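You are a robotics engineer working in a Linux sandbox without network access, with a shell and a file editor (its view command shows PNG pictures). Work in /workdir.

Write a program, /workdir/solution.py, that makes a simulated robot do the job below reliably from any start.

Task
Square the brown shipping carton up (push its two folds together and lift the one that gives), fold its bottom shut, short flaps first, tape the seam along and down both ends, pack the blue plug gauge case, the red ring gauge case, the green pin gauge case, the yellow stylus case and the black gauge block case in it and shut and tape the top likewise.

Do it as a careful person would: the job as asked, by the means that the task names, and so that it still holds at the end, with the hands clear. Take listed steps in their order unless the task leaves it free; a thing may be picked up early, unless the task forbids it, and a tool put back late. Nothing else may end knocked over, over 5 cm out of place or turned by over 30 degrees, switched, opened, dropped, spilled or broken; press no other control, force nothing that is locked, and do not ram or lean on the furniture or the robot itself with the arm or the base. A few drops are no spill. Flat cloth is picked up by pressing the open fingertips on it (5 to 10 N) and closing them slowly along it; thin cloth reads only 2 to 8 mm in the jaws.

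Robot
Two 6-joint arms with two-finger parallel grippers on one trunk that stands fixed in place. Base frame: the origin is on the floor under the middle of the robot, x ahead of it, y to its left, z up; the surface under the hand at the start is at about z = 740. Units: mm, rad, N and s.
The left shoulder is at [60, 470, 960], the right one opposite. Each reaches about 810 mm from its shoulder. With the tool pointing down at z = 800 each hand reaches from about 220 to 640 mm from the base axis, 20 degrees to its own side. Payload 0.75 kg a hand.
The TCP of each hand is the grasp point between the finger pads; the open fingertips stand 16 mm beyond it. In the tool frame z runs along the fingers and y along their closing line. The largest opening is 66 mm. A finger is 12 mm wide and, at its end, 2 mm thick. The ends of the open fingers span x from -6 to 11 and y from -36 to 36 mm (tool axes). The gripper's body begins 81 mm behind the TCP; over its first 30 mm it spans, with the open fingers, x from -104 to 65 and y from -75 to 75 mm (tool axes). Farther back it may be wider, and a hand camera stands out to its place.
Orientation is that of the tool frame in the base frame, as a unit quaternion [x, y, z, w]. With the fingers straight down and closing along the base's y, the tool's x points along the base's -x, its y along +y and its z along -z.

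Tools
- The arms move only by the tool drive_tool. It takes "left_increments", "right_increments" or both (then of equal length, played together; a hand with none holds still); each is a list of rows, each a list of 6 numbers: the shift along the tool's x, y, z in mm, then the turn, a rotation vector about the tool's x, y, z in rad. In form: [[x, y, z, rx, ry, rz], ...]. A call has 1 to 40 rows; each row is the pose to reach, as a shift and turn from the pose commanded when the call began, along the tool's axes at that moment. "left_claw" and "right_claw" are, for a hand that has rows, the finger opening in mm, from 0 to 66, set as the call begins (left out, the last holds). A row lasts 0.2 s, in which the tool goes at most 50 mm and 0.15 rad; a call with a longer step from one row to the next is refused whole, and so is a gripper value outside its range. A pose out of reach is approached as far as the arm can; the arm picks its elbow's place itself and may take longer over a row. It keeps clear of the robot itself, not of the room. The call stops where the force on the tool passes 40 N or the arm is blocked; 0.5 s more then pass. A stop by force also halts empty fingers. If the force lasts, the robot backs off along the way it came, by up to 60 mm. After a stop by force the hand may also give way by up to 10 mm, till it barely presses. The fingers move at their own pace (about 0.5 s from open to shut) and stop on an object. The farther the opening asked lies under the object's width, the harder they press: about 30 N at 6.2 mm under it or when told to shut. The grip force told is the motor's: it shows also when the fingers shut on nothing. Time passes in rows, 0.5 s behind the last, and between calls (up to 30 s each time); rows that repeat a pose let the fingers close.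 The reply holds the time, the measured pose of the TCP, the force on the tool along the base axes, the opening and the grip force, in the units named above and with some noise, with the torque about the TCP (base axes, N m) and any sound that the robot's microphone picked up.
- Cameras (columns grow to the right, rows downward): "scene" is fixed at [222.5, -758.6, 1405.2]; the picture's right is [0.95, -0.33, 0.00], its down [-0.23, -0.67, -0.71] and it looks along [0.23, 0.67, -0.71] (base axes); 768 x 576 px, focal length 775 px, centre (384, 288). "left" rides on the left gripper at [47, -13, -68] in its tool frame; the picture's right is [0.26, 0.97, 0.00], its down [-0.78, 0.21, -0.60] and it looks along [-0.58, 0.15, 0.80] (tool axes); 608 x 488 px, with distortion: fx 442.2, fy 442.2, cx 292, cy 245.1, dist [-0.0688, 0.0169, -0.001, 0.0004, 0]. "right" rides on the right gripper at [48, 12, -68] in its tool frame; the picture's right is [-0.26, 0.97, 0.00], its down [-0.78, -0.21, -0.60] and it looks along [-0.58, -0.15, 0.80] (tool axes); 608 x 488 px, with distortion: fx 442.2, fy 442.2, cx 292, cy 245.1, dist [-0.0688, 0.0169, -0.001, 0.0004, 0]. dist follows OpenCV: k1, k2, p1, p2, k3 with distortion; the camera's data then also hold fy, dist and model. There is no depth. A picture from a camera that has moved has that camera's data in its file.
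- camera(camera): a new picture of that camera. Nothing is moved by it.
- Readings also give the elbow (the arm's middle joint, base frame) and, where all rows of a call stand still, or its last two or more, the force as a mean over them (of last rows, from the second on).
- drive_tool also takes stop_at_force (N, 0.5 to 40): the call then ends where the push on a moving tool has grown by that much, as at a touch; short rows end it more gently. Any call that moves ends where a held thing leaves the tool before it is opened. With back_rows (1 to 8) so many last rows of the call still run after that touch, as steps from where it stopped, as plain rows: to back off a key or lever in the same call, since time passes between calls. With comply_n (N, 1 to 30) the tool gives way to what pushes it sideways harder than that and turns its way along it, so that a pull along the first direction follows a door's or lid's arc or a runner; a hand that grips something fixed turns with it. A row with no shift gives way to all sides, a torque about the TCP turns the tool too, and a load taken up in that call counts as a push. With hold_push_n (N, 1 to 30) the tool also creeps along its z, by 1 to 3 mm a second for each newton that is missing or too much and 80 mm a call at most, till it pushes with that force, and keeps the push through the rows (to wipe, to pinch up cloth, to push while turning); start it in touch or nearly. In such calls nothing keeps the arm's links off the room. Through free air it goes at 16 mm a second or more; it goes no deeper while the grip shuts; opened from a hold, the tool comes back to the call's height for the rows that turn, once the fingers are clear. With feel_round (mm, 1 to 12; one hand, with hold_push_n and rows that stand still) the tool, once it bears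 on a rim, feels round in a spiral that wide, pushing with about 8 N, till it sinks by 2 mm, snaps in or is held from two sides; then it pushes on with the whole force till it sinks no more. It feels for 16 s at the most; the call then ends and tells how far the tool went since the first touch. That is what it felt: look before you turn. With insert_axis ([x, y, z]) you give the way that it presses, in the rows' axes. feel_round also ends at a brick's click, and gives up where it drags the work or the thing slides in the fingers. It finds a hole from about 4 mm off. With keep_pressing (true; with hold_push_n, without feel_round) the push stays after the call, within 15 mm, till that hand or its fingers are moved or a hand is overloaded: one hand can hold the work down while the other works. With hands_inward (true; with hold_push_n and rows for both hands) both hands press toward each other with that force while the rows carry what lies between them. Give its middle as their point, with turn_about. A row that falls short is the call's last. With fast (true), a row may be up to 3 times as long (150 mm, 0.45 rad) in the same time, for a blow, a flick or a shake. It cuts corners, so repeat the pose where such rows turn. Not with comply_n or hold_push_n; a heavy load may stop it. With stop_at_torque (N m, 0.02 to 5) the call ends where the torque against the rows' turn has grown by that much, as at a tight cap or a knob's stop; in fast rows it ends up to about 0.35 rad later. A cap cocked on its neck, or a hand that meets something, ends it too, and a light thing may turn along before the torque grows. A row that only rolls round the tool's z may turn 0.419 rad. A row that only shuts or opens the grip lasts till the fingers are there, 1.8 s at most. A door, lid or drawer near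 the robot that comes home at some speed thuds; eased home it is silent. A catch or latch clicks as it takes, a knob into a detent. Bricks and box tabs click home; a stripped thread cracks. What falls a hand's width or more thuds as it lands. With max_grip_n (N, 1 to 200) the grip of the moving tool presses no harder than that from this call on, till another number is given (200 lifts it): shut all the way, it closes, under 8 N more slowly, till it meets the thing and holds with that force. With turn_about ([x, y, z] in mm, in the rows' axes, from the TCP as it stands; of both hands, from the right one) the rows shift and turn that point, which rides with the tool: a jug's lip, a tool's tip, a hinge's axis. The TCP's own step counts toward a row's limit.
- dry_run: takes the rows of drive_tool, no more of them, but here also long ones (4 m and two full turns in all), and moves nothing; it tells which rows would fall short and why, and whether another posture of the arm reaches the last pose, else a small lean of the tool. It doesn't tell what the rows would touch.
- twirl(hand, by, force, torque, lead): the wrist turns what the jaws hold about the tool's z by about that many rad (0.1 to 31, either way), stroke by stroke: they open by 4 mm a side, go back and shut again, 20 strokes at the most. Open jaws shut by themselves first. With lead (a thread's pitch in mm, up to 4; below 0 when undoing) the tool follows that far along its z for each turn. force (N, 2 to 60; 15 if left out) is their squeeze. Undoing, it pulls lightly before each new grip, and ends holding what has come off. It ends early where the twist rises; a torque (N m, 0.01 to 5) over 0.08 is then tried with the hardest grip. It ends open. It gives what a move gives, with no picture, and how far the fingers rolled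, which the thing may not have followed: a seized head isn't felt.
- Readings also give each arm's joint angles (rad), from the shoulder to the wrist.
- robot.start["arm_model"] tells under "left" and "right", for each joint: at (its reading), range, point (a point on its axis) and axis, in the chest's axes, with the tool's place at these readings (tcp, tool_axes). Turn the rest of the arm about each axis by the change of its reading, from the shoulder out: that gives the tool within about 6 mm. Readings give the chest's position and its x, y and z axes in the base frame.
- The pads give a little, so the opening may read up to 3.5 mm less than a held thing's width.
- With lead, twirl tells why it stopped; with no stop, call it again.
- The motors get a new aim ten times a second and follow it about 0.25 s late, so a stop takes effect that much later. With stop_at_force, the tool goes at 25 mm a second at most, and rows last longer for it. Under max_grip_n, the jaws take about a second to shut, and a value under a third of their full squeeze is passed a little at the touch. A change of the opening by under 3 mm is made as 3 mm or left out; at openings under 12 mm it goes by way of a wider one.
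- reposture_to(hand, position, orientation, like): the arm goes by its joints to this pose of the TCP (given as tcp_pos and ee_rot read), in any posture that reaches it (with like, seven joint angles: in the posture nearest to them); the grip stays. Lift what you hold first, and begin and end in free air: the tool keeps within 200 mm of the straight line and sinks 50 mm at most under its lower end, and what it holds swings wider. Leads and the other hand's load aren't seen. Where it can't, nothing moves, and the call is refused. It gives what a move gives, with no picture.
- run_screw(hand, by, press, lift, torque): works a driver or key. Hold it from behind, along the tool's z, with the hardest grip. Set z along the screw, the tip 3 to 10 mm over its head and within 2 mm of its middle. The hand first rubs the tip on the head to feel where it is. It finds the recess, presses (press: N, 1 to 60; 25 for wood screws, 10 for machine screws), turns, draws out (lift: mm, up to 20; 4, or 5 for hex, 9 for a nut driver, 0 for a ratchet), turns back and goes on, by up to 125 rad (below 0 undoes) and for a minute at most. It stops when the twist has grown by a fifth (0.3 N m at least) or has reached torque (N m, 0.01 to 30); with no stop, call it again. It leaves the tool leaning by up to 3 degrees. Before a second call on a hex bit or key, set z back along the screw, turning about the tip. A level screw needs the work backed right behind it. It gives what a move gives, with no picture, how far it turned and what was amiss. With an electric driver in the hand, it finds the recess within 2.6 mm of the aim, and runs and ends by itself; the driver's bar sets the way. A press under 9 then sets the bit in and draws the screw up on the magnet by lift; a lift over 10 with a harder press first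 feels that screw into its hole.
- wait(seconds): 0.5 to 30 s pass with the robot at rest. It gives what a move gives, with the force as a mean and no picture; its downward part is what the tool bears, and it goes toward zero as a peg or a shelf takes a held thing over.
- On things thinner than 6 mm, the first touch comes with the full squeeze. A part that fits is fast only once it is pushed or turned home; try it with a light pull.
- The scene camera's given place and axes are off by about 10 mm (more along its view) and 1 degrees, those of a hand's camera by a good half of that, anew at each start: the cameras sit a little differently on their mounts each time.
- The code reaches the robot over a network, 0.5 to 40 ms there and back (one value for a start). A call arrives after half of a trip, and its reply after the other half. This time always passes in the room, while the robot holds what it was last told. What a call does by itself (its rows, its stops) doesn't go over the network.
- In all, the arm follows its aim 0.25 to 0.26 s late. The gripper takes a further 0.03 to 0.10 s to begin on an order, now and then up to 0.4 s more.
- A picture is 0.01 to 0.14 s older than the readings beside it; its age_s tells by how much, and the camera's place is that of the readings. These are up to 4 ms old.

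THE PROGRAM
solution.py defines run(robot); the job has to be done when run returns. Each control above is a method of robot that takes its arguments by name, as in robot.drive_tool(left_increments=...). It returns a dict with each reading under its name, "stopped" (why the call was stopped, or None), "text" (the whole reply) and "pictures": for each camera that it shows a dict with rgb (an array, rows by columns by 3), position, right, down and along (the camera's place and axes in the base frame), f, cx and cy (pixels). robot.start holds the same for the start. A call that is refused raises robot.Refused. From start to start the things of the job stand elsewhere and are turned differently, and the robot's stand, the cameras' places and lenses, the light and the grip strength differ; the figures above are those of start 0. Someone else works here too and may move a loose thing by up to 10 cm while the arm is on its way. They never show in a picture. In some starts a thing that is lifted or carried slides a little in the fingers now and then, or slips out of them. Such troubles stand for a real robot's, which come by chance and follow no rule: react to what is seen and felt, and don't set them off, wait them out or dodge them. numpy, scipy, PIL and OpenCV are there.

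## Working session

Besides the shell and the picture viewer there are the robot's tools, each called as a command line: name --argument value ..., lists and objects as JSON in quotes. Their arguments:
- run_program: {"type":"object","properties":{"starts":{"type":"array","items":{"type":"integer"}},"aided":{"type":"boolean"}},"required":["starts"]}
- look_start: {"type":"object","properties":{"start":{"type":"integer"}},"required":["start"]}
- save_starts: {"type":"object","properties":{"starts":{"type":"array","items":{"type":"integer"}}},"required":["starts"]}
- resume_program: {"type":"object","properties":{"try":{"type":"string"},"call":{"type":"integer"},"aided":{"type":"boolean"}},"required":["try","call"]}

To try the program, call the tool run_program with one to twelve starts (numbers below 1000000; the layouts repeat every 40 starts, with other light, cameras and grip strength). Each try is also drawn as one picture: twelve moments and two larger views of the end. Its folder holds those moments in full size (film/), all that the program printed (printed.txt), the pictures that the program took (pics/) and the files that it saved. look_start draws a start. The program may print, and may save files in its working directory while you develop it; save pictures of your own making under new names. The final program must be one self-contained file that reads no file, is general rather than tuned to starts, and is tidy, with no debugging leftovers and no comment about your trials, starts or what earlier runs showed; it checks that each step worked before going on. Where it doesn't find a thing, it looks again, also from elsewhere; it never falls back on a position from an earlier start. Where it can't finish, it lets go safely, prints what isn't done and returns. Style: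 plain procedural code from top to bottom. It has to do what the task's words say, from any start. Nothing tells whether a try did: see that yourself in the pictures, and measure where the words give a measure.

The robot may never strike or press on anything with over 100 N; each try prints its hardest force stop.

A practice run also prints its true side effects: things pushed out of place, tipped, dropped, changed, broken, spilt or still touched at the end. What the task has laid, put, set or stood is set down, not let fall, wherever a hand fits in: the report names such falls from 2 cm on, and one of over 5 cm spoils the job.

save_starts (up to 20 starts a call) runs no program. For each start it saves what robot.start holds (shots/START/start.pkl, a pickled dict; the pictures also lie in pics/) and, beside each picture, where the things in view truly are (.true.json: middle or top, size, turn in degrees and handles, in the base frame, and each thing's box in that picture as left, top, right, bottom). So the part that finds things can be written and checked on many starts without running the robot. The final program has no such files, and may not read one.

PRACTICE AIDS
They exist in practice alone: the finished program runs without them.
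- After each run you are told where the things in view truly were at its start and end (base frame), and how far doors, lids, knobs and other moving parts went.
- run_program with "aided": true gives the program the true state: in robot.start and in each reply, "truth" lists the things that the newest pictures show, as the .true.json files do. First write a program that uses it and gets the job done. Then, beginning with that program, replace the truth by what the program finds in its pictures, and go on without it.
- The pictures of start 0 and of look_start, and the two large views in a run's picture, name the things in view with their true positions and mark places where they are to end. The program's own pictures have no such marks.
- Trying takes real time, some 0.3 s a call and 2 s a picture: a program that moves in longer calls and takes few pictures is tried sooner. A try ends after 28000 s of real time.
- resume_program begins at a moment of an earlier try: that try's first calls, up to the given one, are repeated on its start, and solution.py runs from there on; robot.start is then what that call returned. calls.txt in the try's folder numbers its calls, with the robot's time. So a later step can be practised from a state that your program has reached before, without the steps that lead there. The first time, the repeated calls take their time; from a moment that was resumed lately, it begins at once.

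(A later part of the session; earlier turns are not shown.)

```bash
cd /workdir; cat dev/ways.py
```

```text
from see import *


def sin(degrees):
    return np.sin(rad(degrees))


def cos(degrees):
    return np.cos(rad(degrees))


def at(place, R, push=(0, 0, 0), point=(2, 0, 16)):
    """The pose that puts a point of the hand, as a rule its tip, at a place."""
    return np.asarray(place, float) - R @ point, R, np.asarray(push, float)


def lean(toward, degrees, x):
    return frame(-Z * cos(degrees) - unit(toward) * sin(degrees), x)


def sliding(place, to, R):
    """A hand that presses down on a place and draws it to another."""
    return [at(place + 60 * Z, R), at(place + 8 * Z, R), at(place, R, -7 * Z), at(to, R, 4 * unit(to - place) - 7 * Z), at(to + 3 * Z, R), at(to + 60 * Z, R)]


def squaring(x, back, angles, off=0, up=0):
    """The hands at the two folds of the carton as it opens to these angles; the left one leans back toward the robot by so many degrees."""
    w, u = sides(x)
    front = np.r_[x[:2], TABLE + 3.5 + up] + u * 80 * np.cos(x[3])
    way = dict(left=[], right=[])
    for angle in angles:
        wall = Z * sin(angle) - u * cos(angle)
        squeeze, inward = (np.interp(angle, [3, 8, 22, 38, 50, 65, 76, 100, 120], f) * (off == 0) for f in (
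            [16, 18, 18, 9, 4, 3, 3, 2, 2], [0, 0, 0, 0, 4, 10, 16, 16, 9]))
        down = 4 * Z * (up == 0)
        R = rot(u, -rad(back)) @ lean(u, np.interp(angle, [45, 75], [26, 31]), -w)
        way['left'].append(at(front + u * (119 + off) - 1.5 * Z, R, -np.interp(angle, [65, 76], [squeeze, 0]) * u - down))
        way['right'].append(at(front - u * (115 + off) + wall * 163, lean(u, np.interp(angle, [20, 80], [0, 27]), -u),
                               squeeze * u - inward * wall, (-8, 0, 7)))
    return way


def tipping(x, to, angles, back=0):
    """The right hand at the upper long flap of the lying carton as it is stood up and carried to another place."""
    way = []
    for angle in angles:
        now = x[:3] + (to[:3] - x[:3]) * angle / 90
        w, u = sides(now)
        along = rot(u, rad(20 + angle * 7 / 9)) @ w
        hinge = np.r_[now[:2], TABLE + 130.5 * sin(angle) + 83.5 * cos(angle)] + rot(u, rad(angle)) @ (81.7 * Z - 50.5 * w)
        way.append((hinge - along * (35 + back), frame(along, -u)))
    return dict(right=way)


def short_folding(x, height, angles, radius=48, off=0):
    """The inner fingers of both hands on the short flaps as these are bent in to these angles."""
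    w, u = sides(x)
    way = dict(left=[], right=[])
    for hand, o, back in zip(HANDS, (u, -u), (15, 5)):
        for angle in angles:
            flap, out = Z * cos(angle) - o * sin(angle), o * cos(angle) + Z * sin(angle)
            R = frame(-Z - o * np.tan(rad(np.interp(angle, [0, 90, 160], [25, 20, 12]))) + w * np.tan(rad(back)), -w)
            way[hand].append(at(np.r_[x[:2], height + 47] + o * 116.7 + flap * radius + out * (3 + off) + w * 20, R, -3 * out * (angle > 140),
                                (6, -34 * np.sign(R[:, 1] @ o), 16)))
    return way


def long_folding(x, height, angles, radius=60, off=0, press=0):
    """The shut fingers of both hands on the long flaps as these are bent to these angles."""
    w, u = sides(x)
    return {hand: [at(np.r_[x[:2], height + 50.5] + o * 81.7 + (Z * cos(a) - o * sin(a)) * radius + (o * cos(a) + Z * sin(a)) * (3 + off)
                      + u * (45 + ahead * cos(a)), R, -press * Z * (a > 88)) for a in angles]
            for hand, o, ahead, R in (('left', -w, 0, lean(u - w, 45, u - w) @ rot(Z, rad(150))), ('right', w, 10, lean(-u, 30, u)))}


def spreading(x, angles, off=0, up=0):
    """The shut fingers of both hands inside the long top flaps as these are bent outward to these angles."""
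    w, u = sides(x)
    return {hand: [at(np.r_[x[:2], TABLE + 103 + up] + o * (79 - off) + (Z * cos(a) + o * sin(a)) * 66 + u * along, R) for a in angles]
            for hand, o, along, R in (('left', -w, 35, lean(u, 42, -u)), ('right', w, 50, lean(-u, 25, u)))}


def holding(x, height, whole, ups):
    """The left hand holding the carton: at a corner for a whole strip, else astride the seam."""
    w, u = sides(x)
    top = np.r_[x[:2], height + 52.3]
    if whole:
        R = lean(u - w, 58, u - w)
        return dict(left=[at(top + 70 * u - 60 * w + up * Z, R @ rot(Z, rad(25)), -16 * Z * (up < 0.5)) for up in ups])
    return dict(left=[at(top + 75 * u + (up + 1.7) * Z, lean(u, 45, -u), -12 * Z * (up < 0.5), (8, 0, 16)) for up in ups])


def gun_pose(roller, ahead, slant, rock, push=(0, 0, 0)):
    """The pose that puts the gun's roller at a place, with its handle slanting ahead and rocked in the fingers by so many degrees."""
    swing, length, side = S['gun']
    along, forward, across = -Z * cos(slant) - ahead * sin(slant), ahead * cos(slant) - Z * sin(slant), np.cross(ahead, Z)
    R = rot(across, -rad(rock)) @ frame(along * cos(swing) - across * sin(swing), across)
    return at(roller - length * along - 33 * forward + side * across, R, push, PIVOT)


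def taping(x, height, whole):
    """The right hand's ways for one strip of tape: to its start, along the seam, down the right end, and through the cut."""
    w, s = sides(x)[0], -sides(x)[1]
    top = np.r_[x[:2], height + 52.3]
    if whole:
        start = [(-153, 45, 25, 7, 0, 0), (-150, -40, 14, 7, 0, 0)]
        seam = [(-140, -40, 14, -6.5, 0, 0), (-131.5, -40, 14, -6.5, 6, 0), (-131.5, -25, 15, -6.5, 6, -2), (-131.5, -5, 18, -6.5, 6, -2),
                (-130.5, 6, 20, -6.5, 3, -2), (-123.5, 13, 22, -6.5, 2, -1), (-113.5, 12, 25, -6.5, 2, 3), (-93, 12, 30, -6.5, 2, 6),
                (0, 12, 40, -6.5, 2, 6)]
    else:
        start = [(130, 70, 25, 0, 0, 0), (20, 50, 25, 0, 0, 0)]
        seam = [(20, 30, 25, -6.5, 0, 0), (20, 12, 25, -6.5, 0, 6), (35, 12, 30, -6.5, 2, 6)]
    seam += [(103, 12, 58, -6.5, 2, 6), (118, 12, 58, -6.5, 2, 4)]
    end = [(132, 13, 58, -6.5, 2, 0), (140, 0, 59, -6.5, 0, 0), (138, -24, 60, -6.5, 0, 0), (135, -29, 60, 8, 0, 0), (131.5, -29, 60, 8, -6, 0),
           (131.5, -52, 60, 8, -6, 1)]
    cut = [(131.5, -52, 45, 8, -4, 0), (131.5, -52, 33, 8, -4, 0)]
    away = [(180, -45, 30, 8, 0, 0), (215, 60, 25, 8, 0, 0)]
    drift = [-135, -110], [4, 11] if whole else [6.5, 6.5]
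    return [dict(right=[gun_pose(top + along * s + up * Z - np.interp(along, *drift) * w, s, slant, rock, forward * s - down * Z)
                        for along, up, slant, rock, forward, down in part]) for part in (start, seam, end, cut, away)]


def rolling(x, to, second, angles, lift=0, squeeze=0, off=0):
    """Both hands on the short walls of the carton as it is given a quarter turn, top toward the robot, and carried to another place."""
    deep, high, away, up = (91.7, 83.5, 2, 45) if second else (83.5, 91.7, 40, 55)
    way = dict(left=[], right=[])
    for angle in angles:
        now = x[:3] + (to[:3] - x[:3]) * angle / 90
        w, u = sides(now)
        grip = np.r_[now[:2], TABLE + lift + deep * sin(angle) + high * cos(angle)] + rot(u, -rad(angle)) @ (away * w + up * Z)
        for hand, o in zip(HANDS, (u, -u)):
            way[hand].append(at(grip + o * (119 + off), rot(u, rad(105 - angle)) @ lean(o, 77.5, o), -o * squeeze, (3, 0, 16)))
    return way


def gun_lean(x):
    """By how many degrees the hand leans toward the robot at the handle of the lying gun."""
    return np.interp(x[0], [400, 480], [-4, 10])


def gun_lifting(x, heights, back=132):
    """The right hand at the handle of the lying gun, so many mm behind the roll, and on the arc on which the gun comes to hang."""
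    ahead, left = sides(x)
    grip = np.r_[x[:2], TABLE + 39] - back * ahead - 26 * left
    return dict(right=[(grip + ahead * np.interp(up, [30, 60, 120, 180], [0, 12, 42, 72]) + up * Z, lean(-ahead, gun_lean(x), -ahead)) for up in heights])


def gun_laying(x, follow):
    """The right hand setting the hanging gun down on its nose and laying it over; it leans along with the gun for so many degrees."""
    (swing, length, _), (ahead, left), last = S['gun'], sides(x), gun_lean(x)
    nose = np.r_[x[:2], TABLE] + 116 * ahead - 26 * left
    return dict(right=[at(nose - (length + 10) * (ahead * sin(a) - Z * cos(a)) + 29 * (ahead * cos(a) + Z * sin(a)) * min(a / 15, 1) + up * Z,
                          lean(-ahead, tilt, -ahead), point=PIVOT)
                       for a, tilt, up in ((0, swing, 50), (0, swing, 15), (15, swing + min(follow, 15), 0), (32, swing + follow, 0), (34, 25, 0), (45, 20, 0),
                                           (60, last + 5, 0), (75, last + 2, 0), (90, last, 0))])


def gun_toppling(x):
    """The right hand rolling the gun over onto its plate, when it has come to lie on the edge of its roll."""
    ahead, left = sides(x)
    return [at(np.r_[x[:2], TABLE + 79 * cos(a) + 27 * sin(a)] - (S['gun'][1] - 116) * ahead + (a / 3 - 26) * left,
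               rot(ahead, rad(a)) @ lean(-ahead, gun_lean(x), -ahead), point=PIVOT) for a in (0, 20, 40, 55)]


def gun_fetching(origin, axes, turn, swing, back):
    """The right hand at the handle of the gun, however this lies, and lifting it clear of the carton. The closing line is turned about
    the handle, and the hand swung about the closing line, by so many degrees."""
    along, line = axes[:, 0], rot(axes[:, 0], rad(turn)) @ axes[:, 1]
    z = rot(line, rad(swing)) @ along
    R, grip = frame(z, np.cross(line, z)), origin + axes @ [-back, -26, 0]
    nose, first = grip + (back + 116) * along, np.degrees(np.arcsin(-along[2]))
    away, righting = 45 * unit((origin - top_of(S['carton'])) * [1, 1, 0]), rotvec(frame(-Z, np.cross(Z, line)) @ R.T)
    return [at(grip - 60 * z, R, point=PIVOT)] + [
        at(nose + (back + 116) * (Z * sin(a) - unit(along * [1, 1, 0]) * cos(a)) + t * away + up * Z, mat(t * righting) @ R, point=PIVOT)
        for t, up in ((0, 0), (0.25, 0), (0.5, 0), (0.75, 0), (1, 0), (1, 100)) for a in [first + t * max(52 - first, 0)]]


def dragging(x, ups):
    """The right hand astride the right flap of the standing carton."""
    w, u = sides(x)
    return [at(np.r_[x[:2], HEIGHTS[S['rests on']] + 78 + up] - 116.7 * u, lean(-w, 0, -w)) for up in ups]


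def floor(x):
    """The height of the tray's floor or of the table, whichever lies at this place."""
    return TABLE + 4 * np.all(np.abs(sides(S['tray'])[:, :2] @ (x[:2] - S['tray'][:2])) < [135, 95])


def size_of(colour):
    return np.array(S['lies'][colour][1])


def grip_height(colour):
    return max(size_of(colour)[2] - 16, 16)


def gripping(colour, x, turn, pitch, ups):
    """A hand astride a case, turned and leaning by so many degrees."""
    along = rot(Z, x[2] + rad(turn)) @ X
    return [at(np.r_[x[:2], floor(x) + grip_height(colour) + up], lean(-along, pitch, along), point=PIVOT) for up in ups]


def berth(colour):
    """Where a case goes in the carton, clear of the short flaps' sweep: the far or near row, how far to the left, and the height beneath it."""
    blue, red, green, yellow, _ = (size_of(c)[2] for c in CASES)
    aside = 3 + size_of(colour)[0] / 2
    return dict(blue=(1, 0, 0), red=(-1, aside, 0), green=(-1, -aside, 0), yellow=(1, 0, blue),
                black=(-1, 0, (red + green) / 2) if abs(red - green) < 8 else (1, 0, blue + yellow))[colour]


def packing(x, colour, facing, ups):
    """The right hand lowering a case into the carton, leaning so that its broad body stays in the middle; facing is the side of its camera."""
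    (row, along, beneath), half, (w, u) = berth(colour), size_of(colour)[1] / 2, sides(x)
    inner = 14 + beneath / 10
    R = frame(-Z + (row * (inner + half) * w + (along - 11 * facing) * u) / 117, facing * u)
    return dict(right=[at(np.r_[x[:2], TABLE + 5 + beneath + up] + row * inner * w + along * u, R, -4 * Z * (up == 0),
                          PIVOT + [0, -half * np.sign(row * R[:, 1] @ w), grip_height(colour)]) for up in ups])


def packed_top(x, colour):
    """Points all over the top of a case that lies at its place in the carton."""
    (row, along, beneath), (long, wide, high) = berth(colour), size_of(colour)
    spots = grid((-wide / 2, -long / 2), (wide / 2, long / 2), 3, 0)[..., :2] + [row * (14 + beneath / 10 + wide / 2), along]
    return spots @ sides(x) + np.r_[x[:2], TABLE + 7 + beneath + high]


def wrap_gun(origin, axes):
    S['things']['gun'] = [(origin, axes @ rot(Z, a), np.array([48, 27, 27])) for a in rad([0, 60, 120])] + [
        (origin + axes @ [-124, -26, 0], axes, np.array([64, 12, 19])), (origin + axes @ [30, -42, 0], axes, np.array([90, 32, 27]))]


def note_gun(x):
    S['gun place'] = np.array(x)
    wrap_gun(*level(x, TABLE + 29))


def note_tray(x):
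    S['tray'] = x
    centre, axes = level(x, TABLE + 3)
    S['things']['tray'] = [(centre + axes @ at, axes, np.array(half)) for at, half in (
        ([131, 0, 0], [4, 95, 8]), ([-131, 0, 0], [4, 95, 8]), ([0, 91, 0], [135, 4, 8]), ([0, -91, 0], [135, 4, 8]))]


def note_case(colour, x):
    S['cases'][colour] = x
    S['things'][colour] = [(*level(x, floor(x) + size_of(colour)[2] / 2), size_of(colour) / 2)]


def wrap_carton(x):
    S['carton'] = np.array(x)
    S['things']['carton'] = [(face.mean(axis=0), frame(np.cross(a, b), a), np.array([np.linalg.norm(a), np.linalg.norm(b), 5]) / 2)
                             for face in carton_shape(x) for a, b in [face[[1, 3]] - face[0]]]


def note_carton(x, rests=None):
    """Notes what the carton is about to be like. Till it has been looked at, what it was like before stays possible."""
    S['rests on'] = rests or S['rests on']
    S['guesses'].insert(0, (S['rests on'], np.array(x)))
    wrap_carton(x)


def note_room(leaflet, clutter):
    S['things'].update(table=[(np.array([500, 0, TABLE - 100]), np.eye(3), np.array([900, 1500, 100]))],
                       stand=[(np.array([0, 0, 783]), np.eye(3), np.array([195, 700, 50]))],
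                       clutter=[(np.array([500, clutter - 300, TABLE]), np.eye(3), np.array([400, 300, 55]))],
                       leaflet=[(np.array([leaflet + 104, -170, TABLE + 132]), rot(Y, rad(37)), np.array([4, 520, 166]))])


def outline(x, deep, long):
    """Points round the foot of a rectangle with these half sizes."""
    return rims(block(*level(x, TABLE + 8), np.array([deep, long, 0]))[-1:], 40)[0]


def sliding_rooms(x, to, deep, long, skip):
    """Room for sliding a rectangle with these half sizes from one place to another."""
    first = np.minimum(distances(outline(x, deep, long), skip).min(axis=0), 5)
    for t in (1, 0.5, 0.25, 0.1):
        yield 12 + 4 * (distances(outline(x + t * (to - x), deep, long), skip).min(axis=0) - first).min()


def flat_rooms(x, to, back):
    """Room for sliding the flat carton to another place and squaring it there."""
    nearest = outline(to, 131, 196)[:, 0].min()
    yield min(to[0] - S['edge'] - 60, nearest - S['edge'] + 106, nearest - 183)
    yield from room(dict(left=squaring(to, back, [2, 76], 10)['left'] + squaring(to, back, [76])['left']), 0)
    yield from room(dict(right=squaring(to, back, [2, 20], 10)['right'] + squaring(to, back, [45, 70, 90, 110, 138])['right']))
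    yield from sliding_rooms(x, to, 131, 196, ('carton', 'table', 'stand'))
    lying = np.r_[to[:2] + 80 * np.cos(to[3]) * sides(to)[1][:2], to[2]]
    for back in (0, 80):
        yield from room(tipping(lying, lying, [0], back))


def standing_rooms(x, deep):
    """Room for the carton itself at this place."""
    yield outline(x, deep, 119)[:, 0].min() - S['edge'] + 10
    yield distances(outline(x, deep, 119), ('carton', 'table')).min() - 5


def closing_rooms(x, height):
    """Room for folding and taping the upper end of the carton at this place."""
    yield from standing_rooms(x, 84)
    skip = ('carton', 'table', 'gun')
    for part in taping(x, height, True):
        yield from room(part, 22, skip)
    yield from room(short_folding(x, height, [153, 100, 50, 0]))
    yield from room(long_folding(x, height, [95, 50, 0, -40]), 0)
    yield from room(holding(x, height, False, [0, 60]))
    yield from room(holding(x, height, True, [0, 30]), 0)
    if height == HEIGHTS['flaps']:
        yield from room(rolling(x, x, False, [0], off=12), 40)
    centre, axes = level(x, height)
    hand = balls('right', ik('right', *gun_lifting(S['gun place'], [0])['right'][0]), 66)
    yield (np.linalg.norm(np.maximum(np.abs((hand[:, :3] - centre) @ axes)[:, :2] - [84, 119], 0), axis=1) - hand[:, 3])[:-4].min()


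def lying_rooms(x):
    """Room for laying the carton on its side at this place and for taking it up again."""
    yield from standing_rooms(x, 92)
    yield from room(rolling(x, x, False, [90], off=12), 40)
    yield from room(rolling(x, x, True, [0], off=12), 40)


def upright_rooms(x):
    """Room for setting the carton on its bottom at this place and for spreading its top flaps."""
    yield from standing_rooms(x, 84)
    yield from room(rolling(x, x, True, [90], off=12), 40)
    yield from room(spreading(x, [0, 36]), 0)
```

```bash
cd /workdir; cat dev/mo.py; cat tmp/ed.py
```

```text
import numpy as np
from scipy.spatial.transform import Rotation

X, Y, Z = np.eye(3)
rad = np.radians
HANDS = ('left', 'right')
SIDE = {'left': -1.0, 'right': 1.0}
SHOULDER = {'left': np.array([60., 470., 960.]), 'right': np.array([60., -470., 960.])}
UPPER, FORE, WRIST = np.hypot(60, 300), 300., 199.8
BEND = np.arctan2(60, 300)
LIMITS = np.array([[-3.0, 3.0], [-1.77, 1.19], [0.1, 3.05], [-3.0, 3.0], [0.2, 2.16], [-3.0, 3.0]])
FLANGE = np.array([[0, 0, 1.], [0, 1, 0], [-1, 0, 0]])
STIFFNESS = np.array([165., 200., 330., 70., 130., 16.])
SAG = np.array([0, 0.0027, 0.0014, 0.007, 0.004, 0])
FRICTION = np.array([0.003, 0.0072, 0.0075, 0.003, 0.004, 0.003])
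GEARING = np.array([0.0003, 0.0015, 0.0002, 0.0005, 0.0005, 0])
HAND_BALLS = [[0, -55, -92, 26], [0, 55, -92, 26], [0, 0, -95, 36], [60, -15, -68, 16], [60, 15, -68, 16], [60, 0, -90, 28],
              [-55, 0, -117, 33], [-88, 0, -117, 33], [0, 0, -145, 42], [0, 0, -200, 48]]
PIVOT = np.array([0, 0, 11.5])
S = {}


class Trouble(Exception):
    pass


def check(fine, complaint):
    if not fine:
        raise Trouble(complaint)


def unit(v):
    v = np.asarray(v, float)
    return v / np.linalg.norm(v)


def mat(r):
    return Rotation.from_rotvec(r).as_matrix()


def rot(axis, angle):
    x, y, z = unit(axis)
    K = np.array([[0, -z, y], [z, 0, -x], [-y, x, 0]])
    return np.eye(3) + np.sin(angle) * K + (1 - np.cos(angle)) * K @ K


def rotvec(R):
    return Rotation.from_matrix(R).as_rotvec()


def frame(z, x):
    z = unit(z)
    x = unit(np.asarray(x, float) - np.dot(x, z) * z)
    return np.column_stack([x, np.cross(z, x), z])


def chain(hand, q):
    s, (foot, G) = SIDE[hand], S[hand]['foot']
    A = G @ rot(Z, s * q[0])
    elbow = foot + A @ rot(Y, q[1]) @ [60., 0, 300.]
    B = A @ rot(Y, q[1] + q[2] - np.pi / 2)
    wrist = elbow + B[:, 0] * FORE
    C = B @ rot(X, s * q[3])
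    D = C @ rot(Y, q[4])
    R = D @ rot(X, s * q[5]) @ FLANGE
    points = np.array([foot, foot, elbow, wrist, wrist, wrist])
    axes = np.array([s * G[:, 2], A[:, 1], A[:, 1], s * B[:, 0], C[:, 1], s * D[:, 0]])
    return wrist + R[:, 2] * WRIST, R, points, axes


def fk(hand, q):
    return chain(hand, q)[:2]


def ik(hand, p, R):
    s, (foot, G) = SIDE[hand], S[hand]['foot']
    w = (np.asarray(p) - R[:, 2] * WRIST - foot) @ G
    d = min(np.linalg.norm(w), UPPER + FORE - 0.001)
    q1 = np.arctan2(w[1], w[0])
    q2 = np.arctan2(np.hypot(w[0], w[1]), w[2]) - np.arccos((UPPER**2 + d * d - FORE**2) / (2 * UPPER * d)) - BEND
    q3 = np.pi - np.arccos((UPPER**2 + FORE**2 - d * d) / (2 * UPPER * FORE)) + BEND
    M = (G @ rot(Z, q1) @ rot(Y, q2 + q3 - np.pi / 2)).T @ R @ FLANGE.T
    return np.array([s * q1, q2, q3, s * np.arctan2(M[1, 0], -M[2, 0]), np.arccos(np.clip(M[0, 0], -1, 1)),
                     s * np.arctan2(M[0, 1], M[0, 2])])


def spare_reach(hand, p, R):
    return UPPER + FORE - 2 - np.linalg.norm(p - R[:, 2] * WRIST - S[hand]['foot'][0])


def margin(hand, p, R):
    """How many mm of reach an arm has to spare in a pose; 0.01 rad to a joint's limit counts as 1 mm."""
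    q = ik(hand, p, R) - S[hand]['offset']
    return min(100 * (q - LIMITS[:, 0]).min(), 100 * (LIMITS[:, 1] - q).min(), spare_reach(hand, p, R))


def freedom(hand, p, R):
    """Like margin, but the tool also has to keep away from its own shoulder."""
    return min(margin(hand, p, R), np.linalg.norm((p - SHOULDER[hand])[:2]) - 170)


def reachable(hand, p, R, push=(0, 0, 0)):
    """This pose, leaned a few degrees about the tip if the arm falls short of it."""
    tip = p + R @ S[hand]['tip']
    for _ in range(24):
        if spare_reach(hand, p, R) < 0:
            R = rot(np.cross(p - R[:, 2] * WRIST - tip, SHOULDER[hand] - tip), rad(0.5)) @ R
        elif margin(hand, p, R) < -2:
            R = max((rot(axis, rad(0.5)) @ R for axis in (X, Y, Z, -X, -Y, -Z)), key=lambda R: margin(hand, tip - R @ S[hand]['tip'], R))
        else:
            break
        p = tip - R @ S[hand]['tip']
    return p, R, np.asarray(push, float)


def torques(points, axes, at, force):
    return np.sum(np.cross((at - points) / 1000, force) * axes, axis=1)


def weight_torques(hand, q):
    p, R, points, axes = chain(hand, q)
    g = torques(points, axes, points[3] + 100 * R[:, 2], 9.8 * Z)
    g[:3] += torques(points, axes, (points[2] + points[3]) / 2, 7.8 * Z)[:3]
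    g[:2] += torques(points, axes, (points[0] + points[2]) / 2, 9.8 * Z)[:2]
    return g


def call(name, **arguments):
    try:
        reply = getattr(S['robot'], name)(**arguments)
    except S['robot'].Refused as refusal:
        raise Trouble(str(refusal))
    S['now'].update(reply)
    S['heard'] += str(reply.get('heard', ''))
    return reply


def width(hand):
    return S['now'][hand + '_gripper_width']


def reading(hand):
    return np.array(S['now'][hand + '_tcp_pos'], float), Rotation.from_quat(S['now'][hand + '_ee_rot']).as_matrix()


def joints(hand):
    (p, R), (foot, G) = reading(hand), S[hand]['foot']
    return ik(hand, foot + G @ (p - SHOULDER[hand]), G @ R) + S[hand]['offset']


def pose(hand):
    return fk(hand, joints(hand))


def goal(hand):
    return fk(hand, S[hand]['q'])


def restart(hand):
    """Commands the arm to stay where it is, so that its commanded pose is known again."""
    S[hand].update(q=joints(hand), slip=np.zeros(6), trim=np.zeros(6))
    p, R = S[hand]['sent'] = command(hand, S[hand]['q'], np.zeros(3))
    call('reposture_to', hand=hand, position=p.tolist(), orientation=Rotation.from_matrix(R).as_quat().tolist(),
         like=list(S['now'][hand + '_joint angles']))


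def command(hand, q, push):
    """The pose to send so that the soft, rubbing joints come to q while the tool pushes with this force."""
    arm = S[hand]
    arm['slip'] = np.clip(arm['slip'] + (q - arm['q']) / 0.004, -1, 1)
    arm['q'], arm['push'] = q, push
    p, R, points, axes = chain(hand, q)
    load = torques(points, axes, p + R @ arm['tip'], push) + torques(points, axes, p + R @ arm['load'][1], arm['load'][0] * Z)
    g = weight_torques(hand, q)
    give = load / STIFFNESS + SAG * g + (FRICTION + GEARING * np.abs(g + load)) * arm['slip']
    (p, R), (foot, G) = fk(hand, q - arm['offset'] + give + arm['trim']), arm['foot']
    return SHOULDER[hand] + (p - foot) @ G, G.T @ R


def play(tracks, **options):
    """tracks: for each hand a list of (joint angles, push), one for each row."""
    poses = {h: [S[h]['sent']] for h in tracks}
    for row in zip(*tracks.values()):
        steps = {h: (*poses[h][-1], *command(h, *aim)) for h, aim in zip(tracks, row)}
        n = int(max(max(np.linalg.norm(p1 - p0) / 48, np.linalg.norm(rotvec(R1 @ R0.T)) / 0.145) for p0, R0, p1, R1 in steps.values())) + 1
        for h, (p0, R0, p1, R1) in steps.items():
            poses[h] += [(p0 + t * (p1 - p0), mat(t * rotvec(R1 @ R0.T)) @ R0) for t in np.arange(1, n + 1) / n]
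    for first in range(1, len(poses[h]), 40):
        arguments = dict(options)
        for hand, way in poses.items():
            p0, R0 = way[first - 1]
            arguments[hand + '_increments'] = [np.r_[R0.T @ (p - p0), rotvec(R0.T @ R)].tolist() for p, R in way[first:first + 40]]
            S[hand]['sent'] = way[first:first + 40][-1]
        reply = call('drive_tool', **arguments)
        stopped = reply['stopped'] or next((key for key in reply if 'out of reach' in key), None)
        if stopped:
            for hand in tracks:
                restart(hand)
            raise Trouble(stopped)


def move(left=None, right=None, speed=25., turn=0.1, hold=0, by_joints=False, **options):
    """Takes the hands through lists of (position, axes) or (position, axes, push)."""
    ways = {h: [(*goal(h), S[h]['push'])] + [reachable(h, *pose) for pose in way] for h, way in (('left', left), ('right', right)) if way}
    if any(spare_reach(h, *pose[:2]) < -2 for h in ways for pose in ways[h]):
        raise Trouble('an arm does not reach that far')
    tracks = {h: [] for h in ways}
    for i in range(len(next(iter(ways.values()))) - 1):
        def between(h, t):
            (p0, R0, f0), (p1, R1, f1) = ways[h][i:i + 2]
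            if by_joints:
                return (1 - t) * ik(h, p0, R0) + t * ik(h, p1, R1), f0 + t * (f1 - f0)
            return ik(h, p0 + t * (p1 - p0), mat(t * rotvec(R1 @ R0.T)) @ R0), f0 + t * (f1 - f0)
        need = 0
        for h in ways:
            P = [fk(h, between(h, t)[0]) for t in np.linspace(0, 1, 7)]
            need = max(need, np.linalg.norm(ways[h][i + 1][2] - ways[h][i][2]) / 6,
                       *[6 * max(np.linalg.norm(b[0] - a[0]) / speed, np.linalg.norm(rotvec(b[1] @ a[1].T)) / turn) for a, b in zip(P, P[1:])])
        n = int(need) + 1
        for h in ways:
            tracks[h] += [between(h, (j + 1) / n) for j in range(n)]
    for h, track in tracks.items():
        Q = np.array([q for q, _ in track])
        within = np.clip(Q, *(LIMITS + [-0.03, 0.02]).T + S[h]['offset'])
        check(max(map(length, Q, within)) < 25 and np.abs(np.diff([S[h]['q'], *Q], axis=0)).max() < 1, f'the {h} arm cannot go there')
        track[:] = [(q, push) for q, (_, push) in zip(within, track)]
        track += track[-1:] * hold
    play(tracks, **options)


def settle(*hands, within=2.5):
    for _ in range(3):
        off = [h for h in hands if np.linalg.norm(np.subtract(*[p + R @ S[h]['tip'] for p, R in (pose(h), goal(h))])) > within]
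        if not off:
            return
        for h in off:
            miss = S[h]['q'] - joints(h)
            short = miss * S[h]['slip'] > 0
            S[h]['trim'] = S[h]['trim'] + np.clip(miss, -0.02, 0.02) * np.where(short, 1, 0.5)
            S[h]['slip'] = np.where(np.abs(miss) > 0.002, np.sign(miss), S[h]['slip'])
        play({h: [(S[h]['q'], S[h]['push'])] for h in off})


def balls(hand, q, opening, held=()):
    """Spheres (x, y, z, radius) that wrap the hand, its load and the forearm."""
    p, R, points, _ = chain(hand, q)
    local = np.array([[2, s * (opening / 2 + out), z, r] for s in (-1, 1) for out, z, r in ((2, 8, 9), (8, -20, 17), (12, -50, 22))]
                     + HAND_BALLS + list(held), float)
    forearm = [np.r_[points[3] + t * (points[2] - points[3]), 45] for t in (0.25, 0.5, 0.75, 1)]
    return np.vstack([np.c_[p + local[:, :3] @ R.T, local[:, 3]], forearm])


def distances(points, skip=()):
    """From each point to each of the boxes that wrap the known things."""
    boxes = [box for name, boxes in S['things'].items() if name not in skip for box in boxes]
    centres, axes, halves = (np.array(column) for column in zip(*boxes))
    d = np.abs(np.einsum('nbi,bij->nbj', points[:, None] - centres, axes)) - halves
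    return np.linalg.norm(np.maximum(d, 0), axis=2) + np.minimum(d.max(axis=2), 0)


def gaps(hand, q, opening):
    """From each sphere of an arm to each sphere of the other arm and to each known thing."""
    B, other = balls(hand, q, opening, S[hand]['held']), S['other arm']
    return np.hstack([np.linalg.norm(B[:, None, :3] - other[:, :3], axis=2) - other[:, 3], distances(B[:, :3])]) - B[:, 3:]


def mind_other(hand):
    other = HANDS[hand == 'left']
    S['other arm'] = balls(other, S[other]['q'], width(other), S[other]['held'])


def room(ways, opening=66, skip=('carton', 'table')):
    """Yields how many mm the arms have to spare along these ways."""
    poses = [(hand, *pose[:2]) for hand, way in ways.items() for pose in way]
    for hand, p, R in poses:
        yield freedom(hand, p, R)
    for hand, p, R in poses:
        B = balls(hand, ik(hand, p, R), opening)
        yield (distances(B[:, :3], skip) - B[:, 3:]).min()


def choose(options, rooms, enough=15, slack=0):
    """Of (cost, option) pairs the option that is best by its least room minus its cost; None if all lack more room than the slack."""
    best, chosen = -np.inf, None
    for cost, option in sorted(options, key=lambda pair: pair[0]):
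        least = enough
        if least - cost <= best:
            break
        for spare in rooms(option):
            least = min(least, spare)
            if least < -slack or least - cost <= best:
                break
        else:
            best, chosen = least - cost, option
    return chosen


def length(a, b):
    """About how many mm an arm sweeps between two postures."""
    return np.abs((b - a) * [450, 450, 350, 120, 220, 90]).sum()


def travel(hand, to, opening=None, **options):
    """Takes one hand to a pose round everything that is known to stand in the way."""
    mind_other(hand)
    S[hand]['trim'] = np.zeros(6)
    if opening is not None:
        options[hand + '_claw'] = opening
    first, last, opening = S[hand]['q'], ik(hand, *reachable(hand, *to)[:2]), max(width(hand), opening or 0)
    need = np.minimum(np.minimum(gaps(hand, first, opening), gaps(hand, last, opening)) - 4, 25)

    def free(a, b):
        steps = np.linspace(0, 1, int(length(a, b) / 30) + 3)[1:]
        return all((gaps(hand, a + t * (b - a), opening) >= need).all() for t in steps[np.argsort(np.abs(steps - 0.5))])

    rng = np.random.default_rng(0)
    nodes, ways = [first], [[]]
    ends, backs = [last], [[last]]
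    way = [last] if free(first, last) else None
    for spread in np.repeat([0.15, 0.3, 0.5, 0.8], 4):
        if way:
            break
        tries = first + rng.uniform(-0.1, 1.1, (25, 1)) * (last - first) + rng.normal(size=(25, 6)) * spread - [0, spread / 2, 0, 0, 0, 0]
        for q in sorted(np.clip(tries, LIMITS[:, 0] + [0.1, 0.1, 0.4, 0.1, 0.1, 0.1], LIMITS[:, 1] - 0.1), key=lambda q: length(first, q) + length(q, last)):
            if (gaps(hand, q, opening) < need).any():
                continue
            i, j = (next((k for k in np.argsort([length(n, q) for n in tree])[:3] if free(tree[k], q)), None) for tree in (nodes, ends))
            if i is not None and j is not None:
                way = ways[i] + [q] + backs[j]
                break
            if i is not None:
                nodes.append(q), ways.append(ways[i] + [q])
            if j is not None:
                ends.append(q), backs.append([q] + backs[j])
    if not way:
        raise Trouble(f'no free way for the {hand} arm')
    move(**{hand: [fk(hand, q) for q in way]}, by_joints=True, **{'speed': 40, 'turn': 0.14, **options})


def trust(hand, errors):
    """Takes on the errors of the joint readings (6), of the camera's mount (3 + 3) and of the arm's foot (3 + 2)."""
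    S[hand].update(offset=errors[:6], mount=(errors[6:9], mat(errors[9:12])), foot=(SHOULDER[hand] + errors[12:15], mat([*errors[15:], 0])))


def carry(hand, tip=(2, 0, 16), load=(0, PIVOT), held=(), undo=None):
    """Notes a hand's working point, the weight and middle of its load, the spheres that wrap this, and how to set it down again."""
    S[hand].update(tip=np.array(tip, float), load=load, held=list(held), undo=undo)


def begin(robot):
    S.update(robot=robot, now=dict(robot.start), heard='', tries=0, left={}, right={},
             things=dict(shoulders=[(at - 60 * Z, np.eye(3), np.array([50, 50, 110])) for at in SHOULDER.values()]))
    for hand in HANDS:
        carry(hand)
        trust(hand, np.zeros(17))
def sub(f,a,b,n=1):
    f='/workdir/dev/%s.py'%f if '/' not in f else f
    s=open(f).read(); assert s.count(a)>=1,(f,a); open(f,'w').write(s.replace(a,b) if n==0 else s.replace(a,b,n))
def between(f,a,b,new):
    f='/workdir/dev/%s.py'%f if '/' not in f else f
    s=open(f).read(); i=s.index(a); j=s.index(b,i+1) if b else len(s); open(f,'w').write(s[:i]+new+s[j:])
```

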